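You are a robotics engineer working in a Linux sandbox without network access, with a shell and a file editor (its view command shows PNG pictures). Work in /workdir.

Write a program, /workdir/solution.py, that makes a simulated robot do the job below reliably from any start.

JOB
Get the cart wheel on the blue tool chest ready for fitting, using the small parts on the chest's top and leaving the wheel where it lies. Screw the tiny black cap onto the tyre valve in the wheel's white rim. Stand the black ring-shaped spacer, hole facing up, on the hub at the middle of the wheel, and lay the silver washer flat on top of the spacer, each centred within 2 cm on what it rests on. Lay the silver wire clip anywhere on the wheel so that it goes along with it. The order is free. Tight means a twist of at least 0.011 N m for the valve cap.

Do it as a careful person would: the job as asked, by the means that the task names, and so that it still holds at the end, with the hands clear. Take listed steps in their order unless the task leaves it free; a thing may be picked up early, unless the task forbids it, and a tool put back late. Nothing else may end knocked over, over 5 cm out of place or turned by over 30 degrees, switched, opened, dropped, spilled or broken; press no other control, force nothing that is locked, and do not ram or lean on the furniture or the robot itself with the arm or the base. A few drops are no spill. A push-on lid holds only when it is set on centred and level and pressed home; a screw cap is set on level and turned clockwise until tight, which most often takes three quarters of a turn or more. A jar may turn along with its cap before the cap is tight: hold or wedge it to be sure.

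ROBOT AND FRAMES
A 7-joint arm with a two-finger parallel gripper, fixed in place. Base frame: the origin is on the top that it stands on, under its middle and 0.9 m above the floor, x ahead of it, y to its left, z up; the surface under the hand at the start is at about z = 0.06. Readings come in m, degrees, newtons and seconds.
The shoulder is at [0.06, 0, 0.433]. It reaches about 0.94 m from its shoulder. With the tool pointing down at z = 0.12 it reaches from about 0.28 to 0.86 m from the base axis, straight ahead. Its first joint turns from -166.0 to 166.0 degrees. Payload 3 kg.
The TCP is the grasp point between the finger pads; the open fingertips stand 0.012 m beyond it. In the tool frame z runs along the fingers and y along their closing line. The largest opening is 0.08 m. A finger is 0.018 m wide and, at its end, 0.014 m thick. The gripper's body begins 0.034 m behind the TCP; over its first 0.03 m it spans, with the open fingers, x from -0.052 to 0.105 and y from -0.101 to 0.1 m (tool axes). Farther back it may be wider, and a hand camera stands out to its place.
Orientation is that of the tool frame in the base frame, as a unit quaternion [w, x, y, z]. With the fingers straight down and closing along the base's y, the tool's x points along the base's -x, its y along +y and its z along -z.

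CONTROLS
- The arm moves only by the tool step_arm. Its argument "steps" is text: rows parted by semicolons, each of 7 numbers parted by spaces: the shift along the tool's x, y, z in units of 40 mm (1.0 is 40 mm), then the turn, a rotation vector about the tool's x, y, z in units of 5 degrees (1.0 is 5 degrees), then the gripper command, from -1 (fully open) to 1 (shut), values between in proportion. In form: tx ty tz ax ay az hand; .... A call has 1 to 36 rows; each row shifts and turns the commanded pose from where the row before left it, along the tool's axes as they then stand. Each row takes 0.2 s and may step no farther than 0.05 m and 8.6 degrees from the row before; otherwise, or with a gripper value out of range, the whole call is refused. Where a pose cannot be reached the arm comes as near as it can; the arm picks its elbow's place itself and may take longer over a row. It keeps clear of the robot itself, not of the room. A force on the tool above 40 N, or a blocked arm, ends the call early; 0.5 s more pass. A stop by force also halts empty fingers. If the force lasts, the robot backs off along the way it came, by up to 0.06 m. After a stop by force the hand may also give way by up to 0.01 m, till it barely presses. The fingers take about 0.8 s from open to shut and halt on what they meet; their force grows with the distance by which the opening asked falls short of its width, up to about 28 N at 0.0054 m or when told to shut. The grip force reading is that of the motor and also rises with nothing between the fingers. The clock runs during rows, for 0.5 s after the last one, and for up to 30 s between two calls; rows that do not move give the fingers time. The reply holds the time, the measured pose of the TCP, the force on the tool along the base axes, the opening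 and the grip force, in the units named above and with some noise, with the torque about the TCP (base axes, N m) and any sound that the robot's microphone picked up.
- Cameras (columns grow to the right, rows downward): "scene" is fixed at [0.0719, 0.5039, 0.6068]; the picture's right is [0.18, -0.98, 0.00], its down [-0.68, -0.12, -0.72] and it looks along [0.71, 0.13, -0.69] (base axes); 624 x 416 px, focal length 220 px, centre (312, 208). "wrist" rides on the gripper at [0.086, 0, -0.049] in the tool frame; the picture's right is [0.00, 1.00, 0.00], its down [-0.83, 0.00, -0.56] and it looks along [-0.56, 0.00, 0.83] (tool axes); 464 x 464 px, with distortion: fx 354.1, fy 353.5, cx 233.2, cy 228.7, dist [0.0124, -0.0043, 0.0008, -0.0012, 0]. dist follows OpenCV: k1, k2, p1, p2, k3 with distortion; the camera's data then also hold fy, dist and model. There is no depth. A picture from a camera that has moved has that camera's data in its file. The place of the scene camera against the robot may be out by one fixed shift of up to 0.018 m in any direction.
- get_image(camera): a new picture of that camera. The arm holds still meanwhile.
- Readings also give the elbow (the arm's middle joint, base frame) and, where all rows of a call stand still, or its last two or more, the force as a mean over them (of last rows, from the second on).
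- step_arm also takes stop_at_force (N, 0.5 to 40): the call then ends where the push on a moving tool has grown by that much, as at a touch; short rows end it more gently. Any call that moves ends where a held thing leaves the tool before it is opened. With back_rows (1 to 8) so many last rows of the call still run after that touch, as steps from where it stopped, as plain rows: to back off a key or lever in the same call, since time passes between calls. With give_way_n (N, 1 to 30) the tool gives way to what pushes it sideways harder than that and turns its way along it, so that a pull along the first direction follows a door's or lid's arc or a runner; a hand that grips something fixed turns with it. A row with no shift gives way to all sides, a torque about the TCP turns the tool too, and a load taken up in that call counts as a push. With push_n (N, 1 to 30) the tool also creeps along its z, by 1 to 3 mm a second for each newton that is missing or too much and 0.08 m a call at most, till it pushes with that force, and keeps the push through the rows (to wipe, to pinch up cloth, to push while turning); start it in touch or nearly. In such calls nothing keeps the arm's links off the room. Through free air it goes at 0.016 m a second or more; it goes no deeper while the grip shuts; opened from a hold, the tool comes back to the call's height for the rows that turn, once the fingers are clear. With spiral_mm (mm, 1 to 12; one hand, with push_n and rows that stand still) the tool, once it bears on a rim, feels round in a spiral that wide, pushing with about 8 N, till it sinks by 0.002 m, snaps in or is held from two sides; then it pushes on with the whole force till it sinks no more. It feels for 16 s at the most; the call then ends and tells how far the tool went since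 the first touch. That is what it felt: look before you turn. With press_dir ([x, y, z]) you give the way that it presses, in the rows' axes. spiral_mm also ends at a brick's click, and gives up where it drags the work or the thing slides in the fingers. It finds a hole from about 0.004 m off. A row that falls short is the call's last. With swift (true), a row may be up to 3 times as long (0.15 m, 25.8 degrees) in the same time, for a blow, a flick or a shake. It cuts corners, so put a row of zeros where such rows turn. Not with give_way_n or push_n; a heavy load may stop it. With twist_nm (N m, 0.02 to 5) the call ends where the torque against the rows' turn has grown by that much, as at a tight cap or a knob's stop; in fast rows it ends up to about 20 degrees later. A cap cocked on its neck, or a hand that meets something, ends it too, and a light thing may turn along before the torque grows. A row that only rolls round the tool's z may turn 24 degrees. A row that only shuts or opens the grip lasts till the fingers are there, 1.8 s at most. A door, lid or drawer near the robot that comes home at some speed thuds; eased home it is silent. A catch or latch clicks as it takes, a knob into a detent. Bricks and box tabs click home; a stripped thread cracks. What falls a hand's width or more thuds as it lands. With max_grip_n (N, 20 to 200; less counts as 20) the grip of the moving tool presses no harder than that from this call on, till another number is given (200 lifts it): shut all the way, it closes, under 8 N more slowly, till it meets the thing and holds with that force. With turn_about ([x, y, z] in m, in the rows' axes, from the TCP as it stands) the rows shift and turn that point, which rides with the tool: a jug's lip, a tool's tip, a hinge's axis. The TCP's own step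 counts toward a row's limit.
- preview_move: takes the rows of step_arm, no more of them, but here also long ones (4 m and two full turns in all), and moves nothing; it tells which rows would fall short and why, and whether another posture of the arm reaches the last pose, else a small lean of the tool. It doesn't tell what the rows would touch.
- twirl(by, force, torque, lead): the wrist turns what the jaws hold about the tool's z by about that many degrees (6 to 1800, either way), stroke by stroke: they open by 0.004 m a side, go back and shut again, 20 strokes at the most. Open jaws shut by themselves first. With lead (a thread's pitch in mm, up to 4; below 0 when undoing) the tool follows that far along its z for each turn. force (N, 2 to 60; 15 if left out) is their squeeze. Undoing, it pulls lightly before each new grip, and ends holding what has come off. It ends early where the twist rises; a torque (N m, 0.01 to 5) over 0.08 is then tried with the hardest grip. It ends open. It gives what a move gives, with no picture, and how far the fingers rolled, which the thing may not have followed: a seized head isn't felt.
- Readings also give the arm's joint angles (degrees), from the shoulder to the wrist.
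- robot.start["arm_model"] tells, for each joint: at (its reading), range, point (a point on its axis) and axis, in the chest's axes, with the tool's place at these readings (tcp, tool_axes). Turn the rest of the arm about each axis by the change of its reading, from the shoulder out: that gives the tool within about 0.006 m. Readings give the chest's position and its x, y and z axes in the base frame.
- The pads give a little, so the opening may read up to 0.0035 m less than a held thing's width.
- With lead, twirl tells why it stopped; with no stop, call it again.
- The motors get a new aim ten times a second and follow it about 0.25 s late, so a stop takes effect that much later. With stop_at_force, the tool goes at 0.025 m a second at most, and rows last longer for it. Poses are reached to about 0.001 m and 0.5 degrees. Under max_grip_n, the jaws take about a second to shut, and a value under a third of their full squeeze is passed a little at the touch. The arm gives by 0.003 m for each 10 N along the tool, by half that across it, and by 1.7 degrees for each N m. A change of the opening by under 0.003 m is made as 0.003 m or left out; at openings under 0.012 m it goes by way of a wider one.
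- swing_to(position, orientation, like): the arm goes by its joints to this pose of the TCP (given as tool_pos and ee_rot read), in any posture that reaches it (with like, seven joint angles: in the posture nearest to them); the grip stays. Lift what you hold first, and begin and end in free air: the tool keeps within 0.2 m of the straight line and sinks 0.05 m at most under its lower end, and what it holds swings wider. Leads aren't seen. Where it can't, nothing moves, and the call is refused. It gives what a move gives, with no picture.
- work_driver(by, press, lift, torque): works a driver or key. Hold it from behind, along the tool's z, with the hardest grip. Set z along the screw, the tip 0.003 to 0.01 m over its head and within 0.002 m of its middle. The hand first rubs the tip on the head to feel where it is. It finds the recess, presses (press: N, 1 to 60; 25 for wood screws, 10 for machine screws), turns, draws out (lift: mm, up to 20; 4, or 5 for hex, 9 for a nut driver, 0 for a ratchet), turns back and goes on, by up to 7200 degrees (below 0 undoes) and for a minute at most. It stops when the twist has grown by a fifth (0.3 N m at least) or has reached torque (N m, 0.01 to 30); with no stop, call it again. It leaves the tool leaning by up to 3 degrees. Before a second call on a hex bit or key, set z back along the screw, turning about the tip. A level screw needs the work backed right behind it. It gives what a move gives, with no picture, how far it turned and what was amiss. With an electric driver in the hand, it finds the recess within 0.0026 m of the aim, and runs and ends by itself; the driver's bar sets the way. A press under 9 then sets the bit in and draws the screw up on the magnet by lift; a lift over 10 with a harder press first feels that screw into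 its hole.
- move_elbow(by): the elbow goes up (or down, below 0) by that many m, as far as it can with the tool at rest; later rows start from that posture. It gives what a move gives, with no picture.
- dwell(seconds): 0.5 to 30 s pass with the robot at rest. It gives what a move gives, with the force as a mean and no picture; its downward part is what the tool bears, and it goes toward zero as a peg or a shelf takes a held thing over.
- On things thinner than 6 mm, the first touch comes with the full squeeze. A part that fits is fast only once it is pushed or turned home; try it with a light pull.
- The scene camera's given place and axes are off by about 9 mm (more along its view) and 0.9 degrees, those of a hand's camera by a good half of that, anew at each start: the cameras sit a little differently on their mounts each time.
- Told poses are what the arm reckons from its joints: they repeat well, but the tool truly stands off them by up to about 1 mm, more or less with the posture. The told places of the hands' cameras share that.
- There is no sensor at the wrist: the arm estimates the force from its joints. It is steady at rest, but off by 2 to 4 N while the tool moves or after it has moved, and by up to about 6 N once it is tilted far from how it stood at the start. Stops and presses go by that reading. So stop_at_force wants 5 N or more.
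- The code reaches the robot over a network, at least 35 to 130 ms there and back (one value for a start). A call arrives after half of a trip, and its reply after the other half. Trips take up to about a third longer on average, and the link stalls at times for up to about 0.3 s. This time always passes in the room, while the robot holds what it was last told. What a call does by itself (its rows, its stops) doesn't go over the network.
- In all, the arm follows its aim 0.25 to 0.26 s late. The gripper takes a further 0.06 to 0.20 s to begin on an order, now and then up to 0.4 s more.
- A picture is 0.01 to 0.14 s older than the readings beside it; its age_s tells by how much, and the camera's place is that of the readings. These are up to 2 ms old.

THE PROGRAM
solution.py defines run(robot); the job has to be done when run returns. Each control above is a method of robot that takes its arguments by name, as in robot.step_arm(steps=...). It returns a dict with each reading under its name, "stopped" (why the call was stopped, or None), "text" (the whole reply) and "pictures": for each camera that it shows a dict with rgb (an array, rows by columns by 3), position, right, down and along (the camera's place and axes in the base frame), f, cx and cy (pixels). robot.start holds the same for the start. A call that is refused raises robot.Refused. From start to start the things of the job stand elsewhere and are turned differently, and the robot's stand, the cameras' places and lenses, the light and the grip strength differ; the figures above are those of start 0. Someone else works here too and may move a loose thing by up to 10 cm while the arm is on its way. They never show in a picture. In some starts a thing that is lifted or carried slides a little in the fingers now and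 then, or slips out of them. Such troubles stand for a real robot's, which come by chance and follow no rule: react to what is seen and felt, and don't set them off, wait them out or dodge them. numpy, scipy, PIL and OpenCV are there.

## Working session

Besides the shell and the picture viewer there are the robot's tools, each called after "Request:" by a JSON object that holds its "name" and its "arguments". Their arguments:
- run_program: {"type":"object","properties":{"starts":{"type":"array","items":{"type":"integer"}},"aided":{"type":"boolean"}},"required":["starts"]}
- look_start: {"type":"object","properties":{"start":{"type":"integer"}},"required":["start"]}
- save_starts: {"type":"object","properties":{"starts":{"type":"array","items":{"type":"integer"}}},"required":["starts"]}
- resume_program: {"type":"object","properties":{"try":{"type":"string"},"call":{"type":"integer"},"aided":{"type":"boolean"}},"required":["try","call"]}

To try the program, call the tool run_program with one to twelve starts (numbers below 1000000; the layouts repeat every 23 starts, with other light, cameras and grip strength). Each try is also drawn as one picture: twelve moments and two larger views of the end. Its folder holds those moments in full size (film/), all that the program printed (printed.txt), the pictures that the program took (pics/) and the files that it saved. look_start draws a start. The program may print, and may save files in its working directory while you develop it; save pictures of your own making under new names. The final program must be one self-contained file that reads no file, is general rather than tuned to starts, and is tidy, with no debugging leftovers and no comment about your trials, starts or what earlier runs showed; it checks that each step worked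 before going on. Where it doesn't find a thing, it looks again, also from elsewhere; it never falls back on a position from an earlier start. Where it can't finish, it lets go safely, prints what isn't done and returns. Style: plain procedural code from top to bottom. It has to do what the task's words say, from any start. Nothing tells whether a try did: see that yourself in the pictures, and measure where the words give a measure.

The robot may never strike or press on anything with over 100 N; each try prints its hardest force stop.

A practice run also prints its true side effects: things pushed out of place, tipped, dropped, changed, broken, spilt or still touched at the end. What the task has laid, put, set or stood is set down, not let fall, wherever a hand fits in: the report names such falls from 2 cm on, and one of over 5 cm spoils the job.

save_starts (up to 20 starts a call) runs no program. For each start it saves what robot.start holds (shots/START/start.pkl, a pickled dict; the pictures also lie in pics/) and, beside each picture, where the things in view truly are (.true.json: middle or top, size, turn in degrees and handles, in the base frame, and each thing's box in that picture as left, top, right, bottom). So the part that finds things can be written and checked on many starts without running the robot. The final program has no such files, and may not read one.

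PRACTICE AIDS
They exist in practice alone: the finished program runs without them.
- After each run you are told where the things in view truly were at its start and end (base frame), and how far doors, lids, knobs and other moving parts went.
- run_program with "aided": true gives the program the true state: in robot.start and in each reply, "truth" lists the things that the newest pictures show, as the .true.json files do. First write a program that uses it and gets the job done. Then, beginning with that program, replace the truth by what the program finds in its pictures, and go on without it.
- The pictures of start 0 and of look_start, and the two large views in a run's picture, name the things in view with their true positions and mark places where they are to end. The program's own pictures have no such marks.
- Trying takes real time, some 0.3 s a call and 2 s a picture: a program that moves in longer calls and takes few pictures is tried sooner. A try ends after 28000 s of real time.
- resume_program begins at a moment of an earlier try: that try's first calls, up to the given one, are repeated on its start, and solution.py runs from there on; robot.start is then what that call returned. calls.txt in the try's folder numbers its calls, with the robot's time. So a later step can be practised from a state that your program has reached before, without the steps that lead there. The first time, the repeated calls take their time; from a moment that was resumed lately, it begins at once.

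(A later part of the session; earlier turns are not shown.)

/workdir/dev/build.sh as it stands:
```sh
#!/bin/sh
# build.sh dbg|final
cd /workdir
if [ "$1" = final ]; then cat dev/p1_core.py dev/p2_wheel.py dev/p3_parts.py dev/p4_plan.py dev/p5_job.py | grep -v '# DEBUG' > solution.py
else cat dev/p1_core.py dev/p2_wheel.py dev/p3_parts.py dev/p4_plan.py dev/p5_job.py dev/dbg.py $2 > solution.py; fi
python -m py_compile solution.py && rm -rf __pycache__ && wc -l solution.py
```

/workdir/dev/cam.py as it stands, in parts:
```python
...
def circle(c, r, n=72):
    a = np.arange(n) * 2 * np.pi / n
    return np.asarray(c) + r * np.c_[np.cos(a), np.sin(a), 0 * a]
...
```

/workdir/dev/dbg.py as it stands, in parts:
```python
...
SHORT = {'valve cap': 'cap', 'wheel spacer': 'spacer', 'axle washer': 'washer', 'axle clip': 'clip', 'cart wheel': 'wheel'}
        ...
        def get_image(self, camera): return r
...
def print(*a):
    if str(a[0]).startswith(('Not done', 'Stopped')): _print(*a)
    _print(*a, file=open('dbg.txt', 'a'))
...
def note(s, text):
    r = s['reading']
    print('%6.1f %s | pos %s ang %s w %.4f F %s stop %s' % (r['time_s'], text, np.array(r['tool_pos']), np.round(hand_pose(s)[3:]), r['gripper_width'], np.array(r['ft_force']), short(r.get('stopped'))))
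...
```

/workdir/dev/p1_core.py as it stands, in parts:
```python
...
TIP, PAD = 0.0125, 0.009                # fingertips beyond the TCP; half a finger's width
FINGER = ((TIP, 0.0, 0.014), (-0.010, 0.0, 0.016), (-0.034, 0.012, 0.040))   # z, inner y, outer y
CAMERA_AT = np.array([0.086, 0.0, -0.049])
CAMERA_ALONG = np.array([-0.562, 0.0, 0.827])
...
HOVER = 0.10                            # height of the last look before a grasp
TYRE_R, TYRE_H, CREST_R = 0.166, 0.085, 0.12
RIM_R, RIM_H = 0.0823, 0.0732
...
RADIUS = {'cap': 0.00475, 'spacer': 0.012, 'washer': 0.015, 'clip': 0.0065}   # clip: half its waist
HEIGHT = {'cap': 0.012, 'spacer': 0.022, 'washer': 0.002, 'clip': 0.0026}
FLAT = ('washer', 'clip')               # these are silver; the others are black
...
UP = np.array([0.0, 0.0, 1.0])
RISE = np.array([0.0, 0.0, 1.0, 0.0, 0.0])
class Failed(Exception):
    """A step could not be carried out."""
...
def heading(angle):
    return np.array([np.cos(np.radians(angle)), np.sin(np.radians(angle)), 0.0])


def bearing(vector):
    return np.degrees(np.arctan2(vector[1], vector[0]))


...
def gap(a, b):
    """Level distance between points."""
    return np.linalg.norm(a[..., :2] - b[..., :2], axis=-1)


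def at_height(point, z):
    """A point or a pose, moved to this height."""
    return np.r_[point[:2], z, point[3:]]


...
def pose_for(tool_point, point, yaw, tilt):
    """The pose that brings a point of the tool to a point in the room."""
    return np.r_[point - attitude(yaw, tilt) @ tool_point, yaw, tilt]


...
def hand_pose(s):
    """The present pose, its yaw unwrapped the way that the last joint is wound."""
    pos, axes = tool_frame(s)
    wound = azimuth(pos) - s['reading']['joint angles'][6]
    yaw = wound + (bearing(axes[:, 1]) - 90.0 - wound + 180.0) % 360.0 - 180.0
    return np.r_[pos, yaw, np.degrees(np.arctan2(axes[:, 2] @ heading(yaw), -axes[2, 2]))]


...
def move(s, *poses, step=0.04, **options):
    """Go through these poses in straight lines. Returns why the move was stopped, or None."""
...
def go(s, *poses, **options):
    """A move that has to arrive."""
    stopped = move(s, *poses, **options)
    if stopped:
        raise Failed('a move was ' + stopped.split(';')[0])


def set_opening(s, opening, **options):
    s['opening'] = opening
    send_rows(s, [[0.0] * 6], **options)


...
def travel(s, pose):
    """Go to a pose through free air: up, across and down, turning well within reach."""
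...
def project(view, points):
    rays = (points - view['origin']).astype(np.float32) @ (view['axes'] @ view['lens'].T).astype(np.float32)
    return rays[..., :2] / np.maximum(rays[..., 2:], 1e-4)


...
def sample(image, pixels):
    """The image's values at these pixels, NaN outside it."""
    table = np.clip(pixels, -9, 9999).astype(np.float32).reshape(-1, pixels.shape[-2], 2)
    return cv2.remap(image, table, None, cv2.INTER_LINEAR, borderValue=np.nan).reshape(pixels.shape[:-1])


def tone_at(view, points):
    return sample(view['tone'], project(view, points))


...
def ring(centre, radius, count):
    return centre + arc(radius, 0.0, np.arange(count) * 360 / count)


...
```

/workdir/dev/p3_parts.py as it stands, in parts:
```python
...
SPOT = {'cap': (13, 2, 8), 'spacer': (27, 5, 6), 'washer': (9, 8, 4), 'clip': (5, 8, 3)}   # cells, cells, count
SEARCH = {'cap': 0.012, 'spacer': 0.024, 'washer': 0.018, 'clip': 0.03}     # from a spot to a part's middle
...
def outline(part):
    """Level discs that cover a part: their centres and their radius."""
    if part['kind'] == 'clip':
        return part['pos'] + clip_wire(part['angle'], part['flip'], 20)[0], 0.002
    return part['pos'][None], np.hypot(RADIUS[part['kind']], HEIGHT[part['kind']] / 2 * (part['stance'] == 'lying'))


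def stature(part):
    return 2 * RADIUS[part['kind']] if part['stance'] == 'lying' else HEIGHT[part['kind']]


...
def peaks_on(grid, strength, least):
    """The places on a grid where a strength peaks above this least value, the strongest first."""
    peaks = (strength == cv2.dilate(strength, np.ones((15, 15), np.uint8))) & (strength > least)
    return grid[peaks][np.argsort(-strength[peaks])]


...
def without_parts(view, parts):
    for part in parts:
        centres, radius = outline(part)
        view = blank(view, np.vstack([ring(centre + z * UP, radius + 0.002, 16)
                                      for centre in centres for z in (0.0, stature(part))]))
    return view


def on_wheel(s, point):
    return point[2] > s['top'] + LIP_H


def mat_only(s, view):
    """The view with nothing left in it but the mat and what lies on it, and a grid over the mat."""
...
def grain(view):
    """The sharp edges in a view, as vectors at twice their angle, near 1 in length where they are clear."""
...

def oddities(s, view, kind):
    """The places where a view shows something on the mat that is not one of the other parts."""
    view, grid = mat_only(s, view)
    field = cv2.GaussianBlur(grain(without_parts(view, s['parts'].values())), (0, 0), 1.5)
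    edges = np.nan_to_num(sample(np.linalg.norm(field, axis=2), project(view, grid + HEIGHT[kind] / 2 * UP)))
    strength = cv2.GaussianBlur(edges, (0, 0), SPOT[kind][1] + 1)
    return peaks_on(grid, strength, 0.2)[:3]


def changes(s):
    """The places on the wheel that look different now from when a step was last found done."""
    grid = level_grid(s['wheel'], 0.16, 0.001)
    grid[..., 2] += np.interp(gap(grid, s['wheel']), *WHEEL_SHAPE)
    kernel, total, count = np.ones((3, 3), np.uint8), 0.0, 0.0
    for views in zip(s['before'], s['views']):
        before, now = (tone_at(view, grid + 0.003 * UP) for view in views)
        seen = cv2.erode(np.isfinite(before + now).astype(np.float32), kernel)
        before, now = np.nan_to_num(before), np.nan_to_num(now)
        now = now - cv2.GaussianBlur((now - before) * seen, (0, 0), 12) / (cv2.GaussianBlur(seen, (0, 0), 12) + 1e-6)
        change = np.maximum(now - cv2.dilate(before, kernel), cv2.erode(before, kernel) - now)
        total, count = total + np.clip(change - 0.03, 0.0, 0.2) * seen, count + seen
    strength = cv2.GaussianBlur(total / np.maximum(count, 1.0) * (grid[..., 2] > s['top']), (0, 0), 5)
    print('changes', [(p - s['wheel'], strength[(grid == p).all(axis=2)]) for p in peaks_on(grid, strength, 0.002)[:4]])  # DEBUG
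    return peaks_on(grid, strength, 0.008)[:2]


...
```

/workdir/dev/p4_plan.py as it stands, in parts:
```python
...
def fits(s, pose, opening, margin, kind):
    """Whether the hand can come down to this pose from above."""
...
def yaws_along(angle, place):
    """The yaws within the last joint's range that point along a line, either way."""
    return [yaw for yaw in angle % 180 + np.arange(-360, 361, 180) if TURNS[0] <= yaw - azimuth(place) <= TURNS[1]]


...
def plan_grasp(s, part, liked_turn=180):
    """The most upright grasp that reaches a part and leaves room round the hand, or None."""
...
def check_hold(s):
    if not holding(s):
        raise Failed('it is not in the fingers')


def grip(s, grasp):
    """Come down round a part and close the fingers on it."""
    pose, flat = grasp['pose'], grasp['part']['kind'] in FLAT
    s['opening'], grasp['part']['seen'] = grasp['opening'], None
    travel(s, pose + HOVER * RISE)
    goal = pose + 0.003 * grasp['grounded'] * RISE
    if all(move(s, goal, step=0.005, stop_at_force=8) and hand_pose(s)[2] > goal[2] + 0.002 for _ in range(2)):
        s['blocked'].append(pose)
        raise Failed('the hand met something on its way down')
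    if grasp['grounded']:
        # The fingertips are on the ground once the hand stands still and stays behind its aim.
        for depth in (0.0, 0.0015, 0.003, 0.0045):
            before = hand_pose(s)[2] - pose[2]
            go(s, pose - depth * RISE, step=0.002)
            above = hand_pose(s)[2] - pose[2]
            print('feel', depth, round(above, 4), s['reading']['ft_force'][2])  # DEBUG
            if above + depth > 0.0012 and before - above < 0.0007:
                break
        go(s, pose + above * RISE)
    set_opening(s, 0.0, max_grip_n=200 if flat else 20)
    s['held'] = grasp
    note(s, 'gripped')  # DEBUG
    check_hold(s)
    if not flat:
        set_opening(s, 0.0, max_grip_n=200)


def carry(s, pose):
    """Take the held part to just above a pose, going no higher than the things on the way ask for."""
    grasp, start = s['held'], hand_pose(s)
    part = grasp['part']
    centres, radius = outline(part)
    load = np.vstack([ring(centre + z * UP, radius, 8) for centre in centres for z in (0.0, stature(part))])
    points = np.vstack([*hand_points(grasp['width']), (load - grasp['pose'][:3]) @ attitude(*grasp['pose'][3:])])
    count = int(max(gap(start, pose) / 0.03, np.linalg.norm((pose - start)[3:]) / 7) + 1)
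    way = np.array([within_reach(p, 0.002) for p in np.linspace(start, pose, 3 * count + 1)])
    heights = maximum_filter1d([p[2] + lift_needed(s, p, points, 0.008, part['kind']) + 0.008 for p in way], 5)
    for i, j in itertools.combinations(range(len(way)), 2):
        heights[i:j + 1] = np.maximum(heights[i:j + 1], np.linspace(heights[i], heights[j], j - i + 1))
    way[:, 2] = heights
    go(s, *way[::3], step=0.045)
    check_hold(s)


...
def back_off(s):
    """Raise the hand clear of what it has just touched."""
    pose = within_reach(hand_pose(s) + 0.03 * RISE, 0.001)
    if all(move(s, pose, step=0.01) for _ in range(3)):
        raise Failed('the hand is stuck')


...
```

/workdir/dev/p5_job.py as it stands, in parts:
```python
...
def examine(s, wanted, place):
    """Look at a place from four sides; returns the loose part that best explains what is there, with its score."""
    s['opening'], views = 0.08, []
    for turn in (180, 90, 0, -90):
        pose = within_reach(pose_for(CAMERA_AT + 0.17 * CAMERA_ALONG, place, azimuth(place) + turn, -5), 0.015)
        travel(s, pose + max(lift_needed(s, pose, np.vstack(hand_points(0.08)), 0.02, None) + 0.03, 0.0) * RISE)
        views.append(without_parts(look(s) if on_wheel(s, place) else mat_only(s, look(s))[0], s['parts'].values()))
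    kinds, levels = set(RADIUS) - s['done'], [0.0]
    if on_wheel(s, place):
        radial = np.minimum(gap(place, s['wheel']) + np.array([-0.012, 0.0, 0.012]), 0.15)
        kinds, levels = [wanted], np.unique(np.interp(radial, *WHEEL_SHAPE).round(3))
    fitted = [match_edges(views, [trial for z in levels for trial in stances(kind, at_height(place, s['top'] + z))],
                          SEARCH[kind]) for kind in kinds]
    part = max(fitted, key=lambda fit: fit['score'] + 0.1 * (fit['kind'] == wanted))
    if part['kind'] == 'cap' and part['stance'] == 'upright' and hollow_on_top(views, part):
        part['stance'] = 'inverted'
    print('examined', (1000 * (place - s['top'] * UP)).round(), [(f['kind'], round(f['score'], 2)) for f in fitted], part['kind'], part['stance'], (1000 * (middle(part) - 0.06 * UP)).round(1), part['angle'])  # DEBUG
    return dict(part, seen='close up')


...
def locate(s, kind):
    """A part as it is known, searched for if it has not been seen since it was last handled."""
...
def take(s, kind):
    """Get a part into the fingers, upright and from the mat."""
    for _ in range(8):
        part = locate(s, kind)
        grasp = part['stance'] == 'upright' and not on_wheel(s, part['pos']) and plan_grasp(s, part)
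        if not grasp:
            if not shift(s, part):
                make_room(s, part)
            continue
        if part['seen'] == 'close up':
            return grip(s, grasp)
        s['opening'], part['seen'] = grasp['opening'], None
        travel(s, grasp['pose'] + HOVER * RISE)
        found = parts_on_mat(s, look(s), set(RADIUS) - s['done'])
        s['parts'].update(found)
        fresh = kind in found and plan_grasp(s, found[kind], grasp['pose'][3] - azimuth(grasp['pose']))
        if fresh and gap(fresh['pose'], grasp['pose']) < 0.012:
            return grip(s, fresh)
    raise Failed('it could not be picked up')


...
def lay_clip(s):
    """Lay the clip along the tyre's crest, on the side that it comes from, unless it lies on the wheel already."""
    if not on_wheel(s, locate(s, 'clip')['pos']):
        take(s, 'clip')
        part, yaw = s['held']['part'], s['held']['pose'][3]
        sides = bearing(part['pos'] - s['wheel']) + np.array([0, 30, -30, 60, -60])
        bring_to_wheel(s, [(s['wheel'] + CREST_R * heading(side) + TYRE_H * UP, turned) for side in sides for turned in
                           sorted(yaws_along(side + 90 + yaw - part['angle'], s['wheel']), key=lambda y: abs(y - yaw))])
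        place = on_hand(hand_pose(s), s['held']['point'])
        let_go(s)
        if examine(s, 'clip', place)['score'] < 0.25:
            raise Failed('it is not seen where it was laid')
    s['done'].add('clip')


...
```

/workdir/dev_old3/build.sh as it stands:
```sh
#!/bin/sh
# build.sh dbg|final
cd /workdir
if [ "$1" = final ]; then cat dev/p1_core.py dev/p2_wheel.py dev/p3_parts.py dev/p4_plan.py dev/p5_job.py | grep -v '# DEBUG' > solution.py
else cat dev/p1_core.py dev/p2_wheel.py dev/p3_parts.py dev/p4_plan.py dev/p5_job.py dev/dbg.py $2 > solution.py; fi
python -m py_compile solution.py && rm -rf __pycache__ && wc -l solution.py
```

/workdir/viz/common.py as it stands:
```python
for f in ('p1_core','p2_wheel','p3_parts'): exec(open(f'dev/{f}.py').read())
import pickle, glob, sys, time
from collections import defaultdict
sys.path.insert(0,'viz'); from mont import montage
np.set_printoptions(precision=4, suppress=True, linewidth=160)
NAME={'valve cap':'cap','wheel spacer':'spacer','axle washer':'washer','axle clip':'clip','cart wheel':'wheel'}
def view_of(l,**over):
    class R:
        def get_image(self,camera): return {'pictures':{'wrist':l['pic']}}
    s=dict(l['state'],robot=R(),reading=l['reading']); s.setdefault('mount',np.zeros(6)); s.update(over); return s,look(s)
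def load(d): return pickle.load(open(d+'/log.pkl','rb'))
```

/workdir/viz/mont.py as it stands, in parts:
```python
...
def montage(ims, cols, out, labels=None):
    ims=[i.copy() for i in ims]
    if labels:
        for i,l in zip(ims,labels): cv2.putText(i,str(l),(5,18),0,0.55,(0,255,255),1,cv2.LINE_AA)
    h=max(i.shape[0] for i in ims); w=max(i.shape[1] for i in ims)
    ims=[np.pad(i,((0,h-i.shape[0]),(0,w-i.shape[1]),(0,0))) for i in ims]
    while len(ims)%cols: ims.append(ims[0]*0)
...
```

View /workdir/viz/m.png

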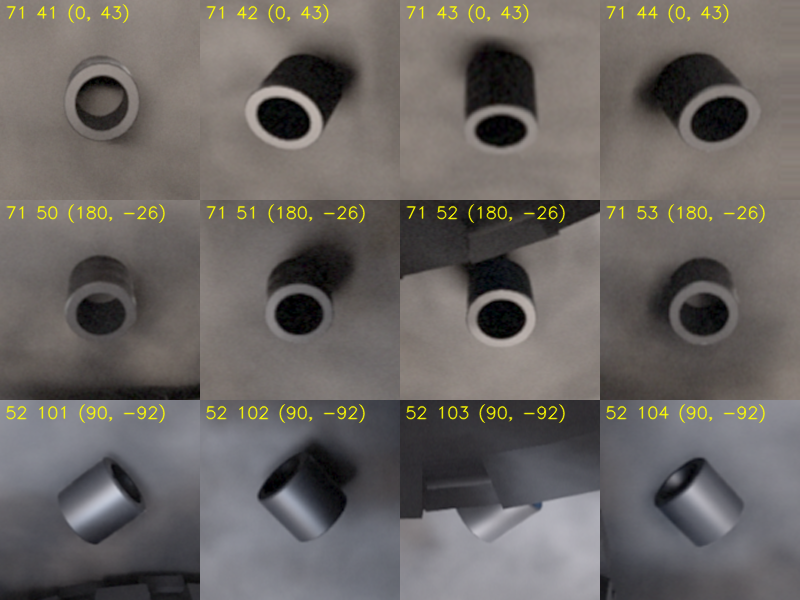

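```bash
cd /workdir; grep -n -A14 'examined \[ 624' runs/024_start59/dbg.txt | cut -c1-170; grep -B3 'examined \[ 624' runs/024_start59/dbg.txt | cut -c1-100; awk '$0 ~ /58[0-9]\.|59[0-9]\./' runs/024_start59/calls.txt | cut -c1-90 | head -20; grep -A12 'examined \[542. 419' runs/024_start55/dbg.txt | cut -c1-170;  awk '$0 ~ /61[0-9]\./' runs/024_start55/calls.txt | cut -c1-90 | head; cat dev/x4.py | head -40
```

```text
113:examined [ 624. -101.    0.] [('clip', 0.25), ('washer', 0.74)] washer upright [ 618.3 -104.4    1.3] -7.0
114-feel 0.0 -0.0003 3.2
115-feel 0.0015 -0.0003 7.2
116- 606.1 gripped | pos [ 0.6278 -0.1017  0.0753] ang [ 19. -42.] w 0.0000 F [-2.3 -3.7  2.5] stop None
117- 606.1 FAILED washer it is not in the fingers | pos [ 0.6278 -0.1017  0.0753] ang [ 19. -42.] w 0.0000 F [-2.3 -3.7  2.5] stop None
118-SEEN 64 review t=617 spacer[ 451 -155   94]/0/102 cap[ 501 -167   72]/0/89
119-LOOK 65 review t=621
120-LOOK 66 review t=625
121-LOOK 67 review t=629
122-wheel check 384 384
123-review {'spacer', 'cap'} True spacer 0.68 [-0.0005  0.      0.    ] washer 0.37 [ 0.001  -0.0018  0.022 ]
124-LOOK 68 likely_places t=639
125-changes [(array([-0.126 , -0.087 ,  0.0724]), array([0.0171], dtype=float32)), (array([-0.077 , -0.132 ,  0.0726]), array([0.0123], dtype=float32)), (array([-0.149 , 
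126-SEEN 69 examine t=645 spacer[ 451 -155   94]/0/102
127-LOOK 70 examine t=649
LOOK 61 examine t=574
LOOK 62 examine t=578
SEEN 63 examine t=583 spacer[ 451 -155   94]/0/102 washer[ 618 -105    1]/0/101 clip[ 736 -213    1]
examined [ 624. -101.    0.] [('clip', 0.25), ('washer', 0.74)] washer upright [ 618.3 -104.4    1.3
212 582.6 s step_arm
213 582.7 s get_image
214 590.6 s step_arm
215 592.5 s swing_to
216 597.9 s step_arm
examined [542. 419.   0.] [('washer', 0.83), ('clip', 0.32)] washer upright [538.5 415.5   1.1] -7.0
feel 0.0 0.0007 0.1
feel 0.0015 0.0001 3.9
 636.8 gripped | pos [0.5402 0.4178 0.0756] ang [241.  26.] w 0.0265 F [1.3 0.4 0.9] stop None
  637.9 step_arm STOP row 2: the held thing left the tool {}
 637.9 FAILED washer a move was stopped in row 2: the held thing left the tool | pos [0.5402 0.4179 0.1503] ang [241.  26.] w 0.0000 F [0.5 0.  0.6] stop row 2: the held 
SEEN 72 review t=645 spacer[449 259  94]/0/-50 washer[534 394   1]/0/-22 clip[707 405   1]/90/135 cap[451 208  72]/0/112
LOOK 73 review t=650
LOOK 74 review t=654
LOOK 75 review t=658
wheel check 384 384
review {'cap', 'spacer'} True spacer 0.69 [-0.0005 -0.001   0.    ] washer 0.39 [-0.0007  0.0007  0.022 ]
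LOOK 76 likely_places t=668
230 610.6 s step_arm
231 610.7 s get_image
232 616.2 s step_arm
233 618.2 s swing_to


def _run(robot):
    s = {'robot': robot, 'reading': robot.start, 'aim': None, 'opening': 0.06, 'top': 0.06, 'mount': np.zeros(6)}
    def show(tag): print(tag, '%.1f' % s['reading']['time_s'], hand_pose(s), np.round(s['reading']['joint angles']), s['reading']['elbow'], s['reading']['stopped'])
    show('start')
    r = command(s, 'move_elbow', by=0.3); show('elbow'); print(r['text'][:600])
    for k in range(2):
        here = hand_pose(s)
        turn = float(np.clip(here[3] - azimuth(here), -100, 190)) if k == 0 else 0
        pose = within_reach(np.r_[here[:2], 0.3, azimuth(here) + turn, 0.0], 0.05)
        x, y, z, w = Rotation.from_matrix(attitude(*pose[3:])).as_quat()
        r = command(s, 'swing_to', position=list(pose[:3]), orientation=[w, x, y, z], like=[azimuth(pose), 20, 0, 120, 0, 40, -turn])
        show('swing'); print(r['text'][:900])
```

```bash
cd /workdir && cp -r dev dev_old4 && python - <<'E'
import re
p='dev/p1_core.py'; t=open(p).read()
t=t.replace("""FINGER = ((TIP, 0.0, 0.014), (-0.010, 0.0, 0.016), (-0.034, 0.012, 0.040))   # z, inner y, outer y
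""","""FINGER = ((TIP, 0.0, 0.014), (-0.010, 0.0, 0.016), (-0.016, 0.003, 0.022),   # z, inner y, outer y
          (-0.022, 0.006, 0.028), (-0.028, 0.009, 0.034), (-0.034, 0.012, 0.040))
""")
open(p,'w').write(t)
p='dev/p4_plan.py'; t=open(p).read()
old=t[t.index("def grip(s, grasp):"):t.index("def carry(s, pose):")]
new='''def come_down(s, pose, short):
    """Come down from above to `short` metres over a pose, unless something is in the way."""
    travel(s, pose + HOVER * RISE)
    goal = pose + short * RISE
    if all(move(s, goal, step=0.005, stop_at_force=8) and hand_pose(s)[2] > goal[2] + 0.002 for _ in range(2)):
        s['blocked'].append(pose)
        raise Failed('the hand met something on its way down')


def feel_ground(s, pose):
    """Sink till the hand stands still and stays behind its aim; returns the pose at which the fingertips touch."""
    for depth in (0.0, 0.0015, 0.003, 0.0045):
        before = hand_pose(s)[2] - pose[2]
        go(s, pose - depth * RISE, step=0.002)
        above = hand_pose(s)[2] - pose[2]
        print('feel', depth, round(above, 4), s['reading']['ft_force'][2])  # DEBUG
        if above + depth > 0.0012 and before - above < 0.0007:
            break
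    return pose + above * RISE


def grip(s, grasp):
    """Come down round a part and close the fingers on it."""
    pose, flat = grasp['pose'], grasp['part']['kind'] in FLAT
    s['opening'], grasp['part']['seen'] = grasp['opening'], None
    come_down(s, pose, 0.003 * grasp['grounded'])
    if grasp['grounded']:
        go(s, feel_ground(s, pose))
    set_opening(s, 0.0, max_grip_n=200 if flat else 20)
    s['held'] = grasp
    note(s, 'gripped')  # DEBUG
    check_hold(s)
    if not flat:
        set_opening(s, 0.0, max_grip_n=200)


def draw_out(s, part):
    """Slide a flat part away from the tyre under the shut fingertips; False if there is no room to."""
    away = bearing(part['pos'] - s['wheel'])
    outward = np.r_[heading(away), 0.0, 0.0]
    centres, radius = outline(part)
    outermost = centres[gap(centres, s['wheel']).argmax()]
    spot = outermost + (max(radius - 0.004, 0.0) * heading(away) + stature(part) * UP)
    spot += max(TYRE_R + 0.005 - gap(spot, s['wheel']), 0.0) * heading(away)
    for length, slant, yaw in itertools.product((0.08, 0.05, 0.025), (30, 36, 24, 42), yaws_along(away, spot)):
        tilt = -slant * np.sign(heading(yaw) @ heading(away))
        pose = pose_for(np.array([np.sign(tilt) * PAD, 0.0, TIP]), spot, yaw, tilt)
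        if all(fits(s, pose + step * outward, 0.004, 0.002, part['kind']) for step in np.linspace(0.015, length, 5)):
            print('draw out', pose, length)  # DEBUG
            s['opening'], part['seen'] = 0.0, None
            # The fingers come down beside the tyre and then pass under its bulge.
            come_down(s, pose + 0.015 * outward, 0.003)
            move(s, pose + 0.003 * RISE, step=0.003, stop_at_force=6)
            pose = feel_ground(s, at_height(hand_pose(s), pose[2])) - 0.001 * RISE
            note(s, 'pressed')  # DEBUG
            move(s, pose, pose + length * outward, step=0.006)
            note(s, 'drawn')  # DEBUG
            part['pos'] = part['pos'] + length * heading(away)
            back_off(s)
            return True
    return False


'''
t=t.replace(old,new)
open(p,'w').write(t)
E
cat > dev/mkstate.py <<'E'
import pickle,sys,numpy as np
L=pickle.load(open(sys.argv[1]+'/log.pkl','rb'))
st=L[int(sys.argv[2])]['state']
print('\n\nSTATE = pickle.loads(bytes.fromhex(%r))'%pickle.dumps(st).hex())
E
cat > dev/x6.py <<'E'

def show(s, tag):
    r = s['robot'].get_image(camera='wrist')
    print(tag, [(SHORT[t['name']], (1000 * np.array(t['centre'])).round(1), round(1000 * gap(np.array(t['centre']), s['wheel'])), t['tilt'], t['yaw']) for t in r['truth'] if SHORT.get(t['name']) in ('washer', 'clip', 'wheel')])
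def _run(robot):
    s = dict(STATE, robot=robot, reading=robot.start, aim=None, trouble={})
    part = s['parts']['washer'] = examine(s, 'washer', np.array([0.618, -0.104, s['top']]))
    show(s, 'before')
    print(draw_out(s, part))
    part = examine(s, 'washer', part['pos'])
    show(s, 'after')
E
python dev/mkstate.py runs/024_start59 63 > /tmp/st.py; cat /tmp/st.py dev/x6.py > /tmp/x.py; sh dev/build.sh dbg /tmp/x.py
```

```text
1404 solution.py
```

Request:
{"name": "resume_program", "arguments": {"try": "runs/024_start59", "call": 213, "aided": true}}

```text
start 59: the program ran to its end; ended at 649 s after 29 calls; force stops 0; side effects: axle washer was dropped, not set down; picture: runs/025_start59/film.png
truly, at the start (base frame, m): cart wheel middle [0.451, -0.155, 0.103], turned -14.0 degrees; wheel spacer middle [0.723, -0.031, 0.071], turned 98.0 degrees; axle washer middle [0.753, -0.085, 0.061], turned -126.0 degrees; valve cap middle [0.71, 0.04, 0.066], turned 90.0 degrees
truly, at the end (base frame, m): cart wheel middle [0.451, -0.155, 0.103], turned -14.0 degrees; wheel spacer middle [0.451, -0.155, 0.154], turned 102.0 degrees; axle washer middle [0.676, -0.088, 0.061], turned 99.0 degrees; axle clip middle [0.736, -0.213, 0.061], turned 90.0 degrees; top tool chest drawer middle [0.6, -0.01, -0.03], slid to 0.0 (shut 0.0, open 0.375); second tool chest drawer middle [0.6, -0.01, -0.126], slid to 0.0 (shut 0.0, open 0.375); third tool chest drawer middle [0.6, -0.01, -0.223], slid to 0.0 (shut 0.0, open 0.375)
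truly, parts that move: top tool chest drawer slides from 0 (shut) to 375 (open) mm: 0 at the start, 0 to 0 on the way, 0 at the end; second tool chest drawer slides from 0 (shut) to 375 (open) mm: 0 at the start, 0 to 0 on the way, 0 at the end; third tool chest drawer slides from 0 (shut) to 375 (open) mm: 0 at the start, 0 to 0 on the way, 0 at the end; fourth tool chest drawer slides from 0 (shut) to 375 (open) mm: 0 at the start, 0 to 0 on the way, 0 at the end
```

```bash
cd /workdir && cut -c1-200 runs/025_start59/dbg.txt
```

```text
SEEN 0 examine t=595 spacer[ 451 -155   94]/0/102 washer[ 618 -105    1]/0/101 cap[ 501 -167   72]/0/89
LOOK 1 examine t=599
LOOK 2 examine t=603
SEEN 3 examine t=607 spacer[ 451 -155   94]/0/102 washer[ 618 -105    1]/0/101 clip[ 736 -213    1]/90/90
examined [ 618. -104.    0.] [('clip', 0.26), ('washer', 0.82)] washer upright [ 619.  -104.8    1.3] -7.0
before [('wheel', array([ 451., -155.,  103.]), 1, 0, -14.0), ('washer', array([ 618., -105.,   61.]), 174, 0, 101.0), ('clip', array([ 736., -213.,   61.]), 290, 90, 90.0)]
draw out [  0.6281  -0.102    0.0777  16.679  -30.    ] 0.08
feel 0.0 -0.0002 0.1
feel 0.0015 -0.0004 3.1
feel 0.003 -0.0005 8.1
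 622.2 pressed | pos [ 0.6282 -0.1025  0.0772] ang [ 17. -30.] w 0.0000 F [-3.1 -2.   8.1] stop None
 625.8 drawn | pos [ 0.7032 -0.0796  0.0753] ang [ 17. -30.] w 0.0000 F [-1.6 -2.8  2.4] stop None
True
LOOK 4 examine t=633
LOOK 5 examine t=638
LOOK 6 examine t=643
SEEN 7 examine t=647 spacer[ 451 -155   94]/0/102 washer[676 -88   1]/0/99 clip[ 736 -213    1]/90/90
examined [696. -82.   0.] [('clip', 0.46), ('washer', 0.84)] washer upright [676.6 -87.3   1.3] -7.0
after [('wheel', array([ 451., -155.,  103.]), 1, 0, -14.0), ('washer', array([676., -88.,  61.]), 234, 0, 99.0), ('clip', array([ 736., -213.,   61.]), 290, 90, 90.0)]
```

```bash
cd /workdir; cat > viz/to.py <<'E'
exec(open('viz/common.py').read())
ims=[];labs=[]
for a in sys.argv[1:]:
    r,k=a.split('_'); L=load('runs/%s_start%s'%(r,k))
    for j,l in enumerate(L):
        if l['tag']!='likely_places': continue
        s,v=view_of(l); kind='cap'
        if 'cap' in s['done']: continue
        pl=oddities(s,v,kind); m,_=mat_only(s,v)
        im=((v['rgb'][:,:,::-1].clip(0,255)/255.)**0.5*255).astype(np.uint8).copy()
        im[~np.isfinite(m['tone'])]=im[~np.isfinite(m['tone'])]*np.array([1,.7,.7])
        for p in pl: cv2.circle(im,tuple(project(v,p[None])[0].round().astype(int).tolist()),12,(0,0,255),1)
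        for t in l['truth']:
            if NAME.get(t['name'])=='cap': cv2.circle(im,tuple(project(v,np.array([t['centre']]))[0].round().astype(int).tolist()),16,(0,255,0),1)
        ims.append(im); labs.append('%s %d'%(k,j))
print(len(ims)); montage(ims[:6],3,'viz/m.png',labs)
E
python viz/to.py 024_52 024_63
```

```text
12
```

View /workdir/viz/m.png

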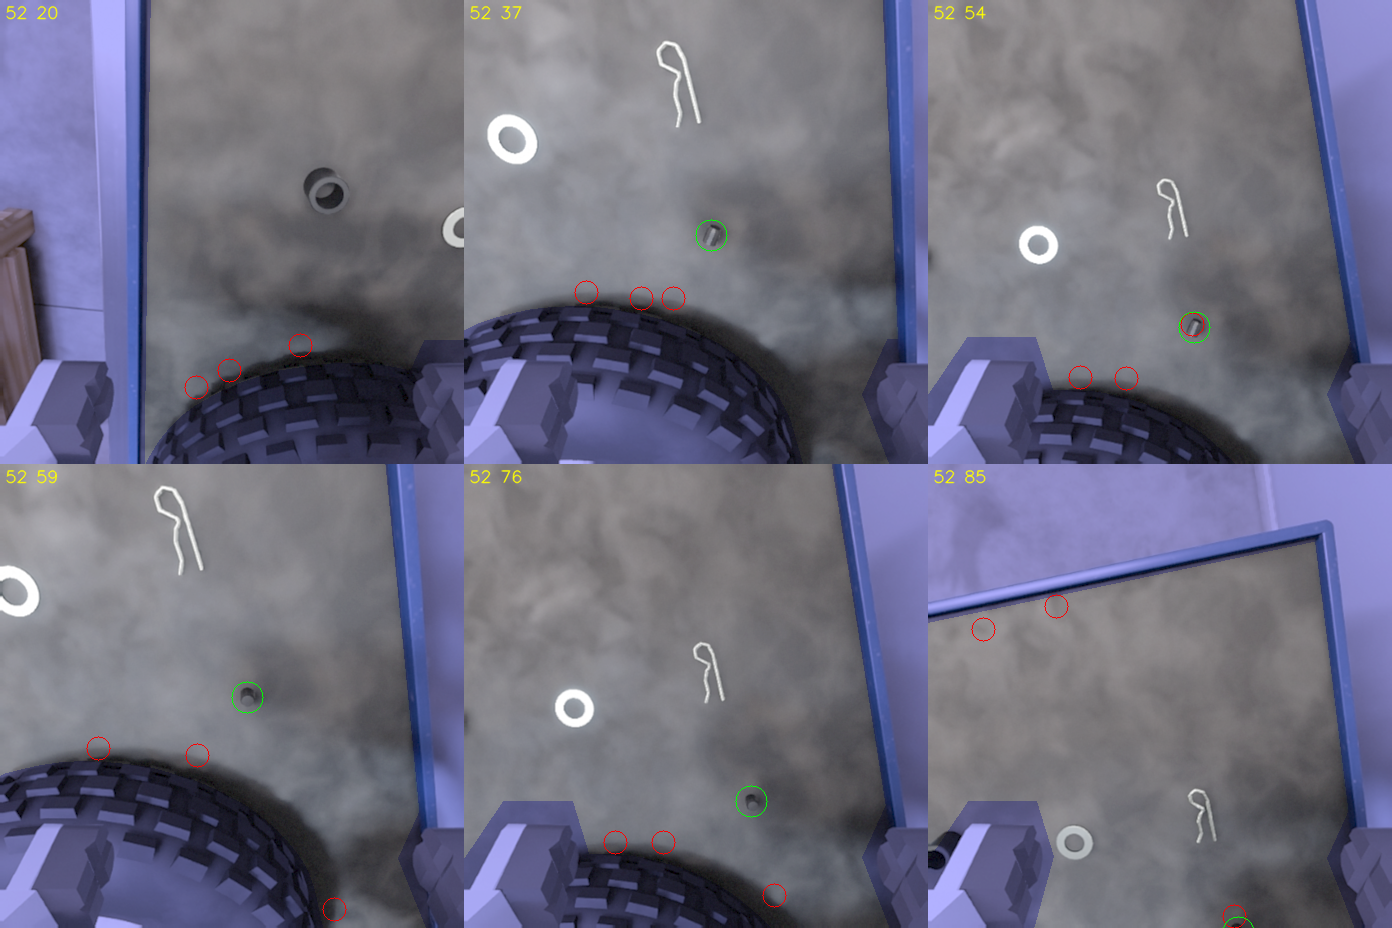

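```bash
cd /workdir && nproc && cat > viz/to2.py <<'E'
exec(open('viz/common.py').read())
from multiprocessing import Pool
def variants(s, view, kind):
    view, grid = mat_only(s, view)
    g = grain(without_parts(view, s['parts'].values()))
    px = project(view, grid + HEIGHT[kind] / 2 * UP)
    out = {}
    field = cv2.GaussianBlur(g, (0, 0), 1.5)
    on = np.nan_to_num(np.dstack([sample(field[..., k].copy(), px) for k in (0, 1)]))
    mag = np.linalg.norm(on, axis=2)
    w = SPOT[kind][1] + 1
    out['old'] = cv2.GaussianBlur(mag, (0, 0), w)
    for a in (0.6, 1.0):
        out['corner%.1f' % a] = cv2.GaussianBlur(mag, (0, 0), w) - a * np.linalg.norm(cv2.GaussianBlur(on, (0, 0), w), axis=2)
    out['sq'] = cv2.GaussianBlur(mag ** 2, (0, 0), w) - 0.8 * np.linalg.norm(cv2.GaussianBlur(on * mag[..., None], (0, 0), w), axis=2)
    st = out['old']
    out['tophat'] = cv2.morphologyEx(st, cv2.MORPH_TOPHAT, np.ones((1, 1), np.uint8)) if 0 else st - np.max([cv2.morphologyEx(st, cv2.MORPH_OPEN, line(a, 6 * w + 5)) for a in range(0, 180, 15)], axis=0)
    return grid, out, view
def line(a, n):
    k = np.zeros((n, n), np.uint8); c = n // 2; d = np.round(c * heading(a)[:2]).astype(int)
    return cv2.line(k, (c - int(d[0]), c - int(d[1])), (c + int(d[0]), c + int(d[1])), 1)
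def work(d):
    res = []
    L = load(d)
    for j, l in enumerate(L):
        if l['tag'] not in ('likely_places', 'survey_chest', '<genexpr>', 'take') or 'chest' not in l['state']: continue
        s, v = view_of(l)
        T = {NAME[t['name']]: t for t in l['truth'] if NAME.get(t['name']) in RADIUS}
        for kind, t in T.items():
            p = np.array(t['centre'])
            if p[2] > 0.08: continue
            s2 = dict(s, parts={k: q for k, q in s['parts'].items() if k != kind})
            if any(k not in s2['parts'] or gap(s2['parts'][k]['pos'], np.array(u['centre'])) > 0.006 for k, u in T.items() if k != kind and u['centre'][2] < 0.08): continue
            grid, out, m = variants(s2, v, kind)
            if not np.isfinite(tone_at(m, ring(p, 0.008, 8))).all(): continue
            r = {}
            for name, st in out.items():
                pk = (st == cv2.dilate(st, np.ones((15, 15), np.uint8))) & (st > 0.01)
                ds = gap(grid[pk], p); vals = st[pk]
                near = ds < SEARCH[kind]
                tv = vals[near].max() if near.any() else 0; far = ds > 0.04
                r[name] = (tv, (vals[far] > tv).sum(), vals[far].max() if far.any() else 0)
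            res.append((kind, r, d, j))
    return res
if __name__ == '__main__':
    ds = sorted(glob.glob('runs/018_*') + glob.glob('runs/023_*') + glob.glob('runs/024_*'))
    with Pool(4) as P: R = sum(P.map(work, ds), [])
    pickle.dump(R, open('viz/to2.pkl', 'wb'))
    for kind in RADIUS:
        rr = [r for k, r, _, _ in R if k == kind]
        print(kind, len(rr))
        for name in rr[0]:
            a = np.array([r[name] for r in rr])
            print('   %-10s true p0/5/50 %s  rank0 %.2f rank<3 %.2f  false p50/90/100 %s' % (name, np.percentile(a[:, 0], [0, 5, 50]).round(2), (a[:, 1] == 0).mean(), (a[:, 1] < 3).mean(), np.percentile(a[:, 2], [50, 90, 100]).round(2)))
E
time python viz/to2.py
```

```text
2
cap 41
   old        true p0/5/50 [0.3  0.32 0.4 ]  rank0 0.73 rank<3 0.83  false p50/90/100 [0.33 0.49 0.59]
   corner0.6  true p0/5/50 [0.22 0.26 0.34]  rank0 1.00 rank<3 1.00  false p50/90/100 [0.21 0.26 0.35]
   corner1.0  true p0/5/50 [0.19 0.22 0.34]  rank0 0.95 rank<3 1.00  false p50/90/100 [0.18 0.24 0.35]
   sq         true p0/5/50 [0.07 0.1  0.16]  rank0 1.00 rank<3 1.00  false p50/90/100 [0.06 0.09 0.15]
   tophat     true p0/5/50 [0.18 0.21 0.29]  rank0 1.00 rank<3 1.00  false p50/90/100 [0.13 0.18 0.27]
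spacer 49
   old        true p0/5/50 [0.29 0.31 0.41]  rank0 1.00 rank<3 1.00  false p50/90/100 [0.25 0.33 0.44]
   corner0.6  true p0/5/50 [0.26 0.28 0.36]  rank0 1.00 rank<3 1.00  false p50/90/100 [0.16 0.22 0.25]
   corner1.0  true p0/5/50 [0.23 0.27 0.35]  rank0 1.00 rank<3 1.00  false p50/90/100 [0.14 0.21 0.25]
   sq         true p0/5/50 [0.11 0.12 0.19]  rank0 1.00 rank<3 1.00  false p50/90/100 [0.04 0.08 0.09]
   tophat     true p0/5/50 [0.14 0.17 0.27]  rank0 1.00 rank<3 1.00  false p50/90/100 [0.07 0.12 0.18]
washer 49
   old        true p0/5/50 [0.24 0.3  0.39]  rank0 1.00 rank<3 1.00  false p50/90/100 [0.2  0.27 0.33]
   corner0.6  true p0/5/50 [0.17 0.24 0.37]  rank0 1.00 rank<3 1.00  false p50/90/100 [0.14 0.17 0.21]
   corner1.0  true p0/5/50 [0.12 0.2  0.36]  rank0 1.00 rank<3 1.00  false p50/90/100 [0.13 0.15 0.2 ]
   sq         true p0/5/50 [0.05 0.1  0.22]  rank0 1.00 rank<3 1.00  false p50/90/100 [0.03 0.04 0.07]
   tophat     true p0/5/50 [0.1  0.18 0.28]  rank0 1.00 rank<3 1.00  false p50/90/100 [0.05 0.11 0.17]
clip 35
   old        true p0/5/50 [0.27 0.29 0.32]  rank0 0.91 rank<3 1.00  false p50/90/100 [0.2  0.31 0.37]
   corner0.6  true p0/5/50 [0.19 0.19 0.21]  rank0 0.97 rank<3 1.00  false p50/90/100 [0.13 0.18 0.23]
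   corner1.0  true p0/5/50 [0.12 0.15 0.17]  rank0 0.94 rank<3 1.00  false p50/90/100 [0.12 0.15 0.21]
   sq         true p0/5/50 [0.08 0.08 0.09]  rank0 1.00 rank<3 1.00  false p50/90/100 [0.03 0.05 0.08]
   tophat     true p0/5/50 [0.14 0.17 0.2 ]  rank0 0.97 rank<3 1.00  false p50/90/100 [0.07 0.14 0.2 ]
real	0m43.046s
user	1m22.901s
sys	0m1.738s
```

```bash
cd /workdir && python - <<'E'
p='dev/p3_parts.py'; t=open(p).read()
old=t[t.index("def oddities(s, view, kind):"):t.index("def changes(s):")]
new='''def oddities(s, view, kind):
    """The places where a view shows something on the mat that is neither another part nor one straight edge."""
    view, grid = mat_only(s, view)
    field = cv2.GaussianBlur(grain(without_parts(view, s['parts'].values())), (0, 0), 1.5)
    pixels = project(view, grid + HEIGHT[kind] / 2 * UP)
    edges = np.nan_to_num(np.dstack([sample(layer, pixels) for layer in cv2.split(field)]))
    size = np.linalg.norm(edges, axis=2)
    total, common = (cv2.GaussianBlur(image, (0, 0), SPOT[kind][1] + 1) for image in (size ** 2, edges * size[..., None]))
    return peaks_on(grid, total - 0.8 * np.linalg.norm(common, axis=2), 0.045)[:3]


'''
t=t.replace(old,new)
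t=t.replace("strength = cv2.GaussianBlur(total / np.maximum(count, 1.0) * (grid[..., 2] > s['top']), (0, 0), 5)","strength = cv2.GaussianBlur(total / np.maximum(count, 1.0) * (gap(grid, s['wheel']) < 0.145), (0, 0), 5)")
open(p,'w').write(t)
p='dev/p5_job.py'; t=open(p).read()
t=t.replace("""np.array([-0.012, 0.0, 0.012]), 0.15)""","""np.array([-0.012, 0.0, 0.012]), 0.14)""")
t=t.replace("""    if part['kind'] == 'cap' and part['stance'] == 'upright' and hollow""","""    if on_wheel(s, place) and gap(part['pos'], s['wheel']) > CREST_R:
        part['score'] -= 0.12   # The knobs of the tread look a little like parts.
    if part['kind'] == 'cap' and part['stance'] == 'upright' and hollow""")
t=t.replace("""        part = locate(s, kind)
        grasp = part['stance']""","""        part = locate(s, kind)
        by_tyre = not on_wheel(s, part['pos']) and gap(part['pos'], s['wheel']) < TYRE_R + 0.025
        if kind in FLAT and by_tyre and draw_out(s, part):
            continue
        grasp = part['stance']""")
t=t.replace('''    """Lay the clip along the tyre's crest, on the side that it comes from, unless it lies on the wheel already."""
    if not on_wheel(s, locate(s, 'clip')['pos']):
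''','''    """Lay the clip along the tyre's crest, on the side that it comes from, unless it lies on the wheel already."""
    part = locate(s, 'clip')
    if not on_wheel(s, part['pos']) or (gap(part['pos'], s['wheel']) < RIM_R and plan_grasp(s, part)):
''')
open(p,'w').write(t)
E
cat viz/ta.py | head -30; time python viz/ta.py 2>&1 | tail -16; sh dev/build.sh dbg
```

```text
exec(open('viz/common.py').read()); exec(open('dev/p4_plan.py').read())
import json
S=pickle.load(open('viz/states.pkl','rb'))
for d in glob.glob('runs/02[3-9]_*'):
    k=int(d.split('start')[1])%23
    if k not in S:
        L=[l['state'] for l in load(d) if 'chest' in l['state'] and len(l['state'].get('parts',{}))==4]
        if L: S[k]=L[0]
pickle.dump(S,open('viz/states.pkl','wb'))
for k,s in sorted(S.items()):
    s=dict(s,parts=dict(s['parts']),blocked=[],capped=False); out=[]
    for kind in ('cap','spacer','washer','clip'):
        g=plan_grasp(s,s['parts'][kind]); p=s['parts'].pop(kind)
        out.append('%s d%.3f '%(kind,gap(p['pos'],SHOULDER))+(g and 't%d y%d o%.0f'%(g['pose'][4],g['pose'][3]-azimuth(g['pose']),500*(g['opening']-g['width'])) or 'NONE'))
    print(k,' | '.join(out))
4 cap d0.713 t0 y180 o6 | spacer d0.751 t0 y180 o6 | washer d0.754 t0 y180 o6 | clip d0.675 t0 y177 o6
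5 cap d0.773 t0 y180 o6 | spacer d0.730 t0 y180 o6 | washer d0.816 t-12 y180 o6 | clip d0.809 t-8 y192 o6
6 cap d0.723 t0 y180 o6 | spacer d0.757 t0 y180 o6 | washer d0.741 t0 y180 o6 | clip d0.760 t0 y193 o6
7 cap d0.723 t0 y100 o6 | spacer d0.729 t0 y180 o6 | washer d0.841 t-22 y180 o6 | clip d0.761 t4 y193 o6
8 cap d0.722 t0 y180 o6 | spacer d0.754 t0 y180 o6 | washer d0.750 t0 y140 o6 | clip d0.759 t0 y193 o6
9 cap d0.723 t0 y180 o6 | spacer d0.762 t0 y180 o6 | washer d0.732 t0 y180 o6 | clip d0.760 t0 y193 o6
10 cap d0.652 t0 y200 o6 | spacer d0.780 t0 y180 o6 | washer d0.752 t0 y180 o6 | clip d0.707 t0 y197 o6
11 cap d0.723 t0 y180 o6 | spacer d0.789 t-2 y180 o6 | washer d0.794 t-4 y180 o6 | clip d0.761 t0 y193 o6
12 cap d0.731 t0 y180 o6 | spacer d0.831 t-16 y180 o6 | washer d0.812 t-10 y180 o6 | clip d0.751 t0 y189 o6
13 cap d0.653 t0 y180 o6 | spacer d0.664 t0 y180 o6 | washer d0.700 t0 y180 o6 | clip d0.707 t0 y197 o6
14 cap d0.721 t0 y180 o6 | spacer d0.767 t0 y180 o6 | washer d0.708 t0 y180 o6 | clip d0.770 t0 y195 o6
15 cap d0.652 t0 y180 o6 | spacer d0.677 t0 y180 o6 | washer d0.756 t0 y180 o6 | clip d0.706 t0 y197 o6
17 cap d0.652 t0 y180 o6 | spacer d0.656 t0 y180 o6 | washer d0.685 t0 y180 o6 | clip d0.707 t0 y197 o6
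18 cap d0.656 t0 y180 o6 | spacer d0.722 t0 y180 o6 | washer d0.647 t0 y180 o6 | clip d0.692 t0 y193 o6
20 cap d0.668 t0 y180 o6 | spacer d0.750 t0 y180 o6 | washer d0.670 t0 y190 o6 | clip d0.737 t0 y200 o6
22 cap d0.722 t0 y180 o6 | spacer d0.853 t-26 y180 o6 | washer d0.805 t-8 y180 o6 | clip d0.760 t0 y193 o6
1398 solution.py
real	0m6.743s
user	0m5.755s
sys	0m0.285s
```

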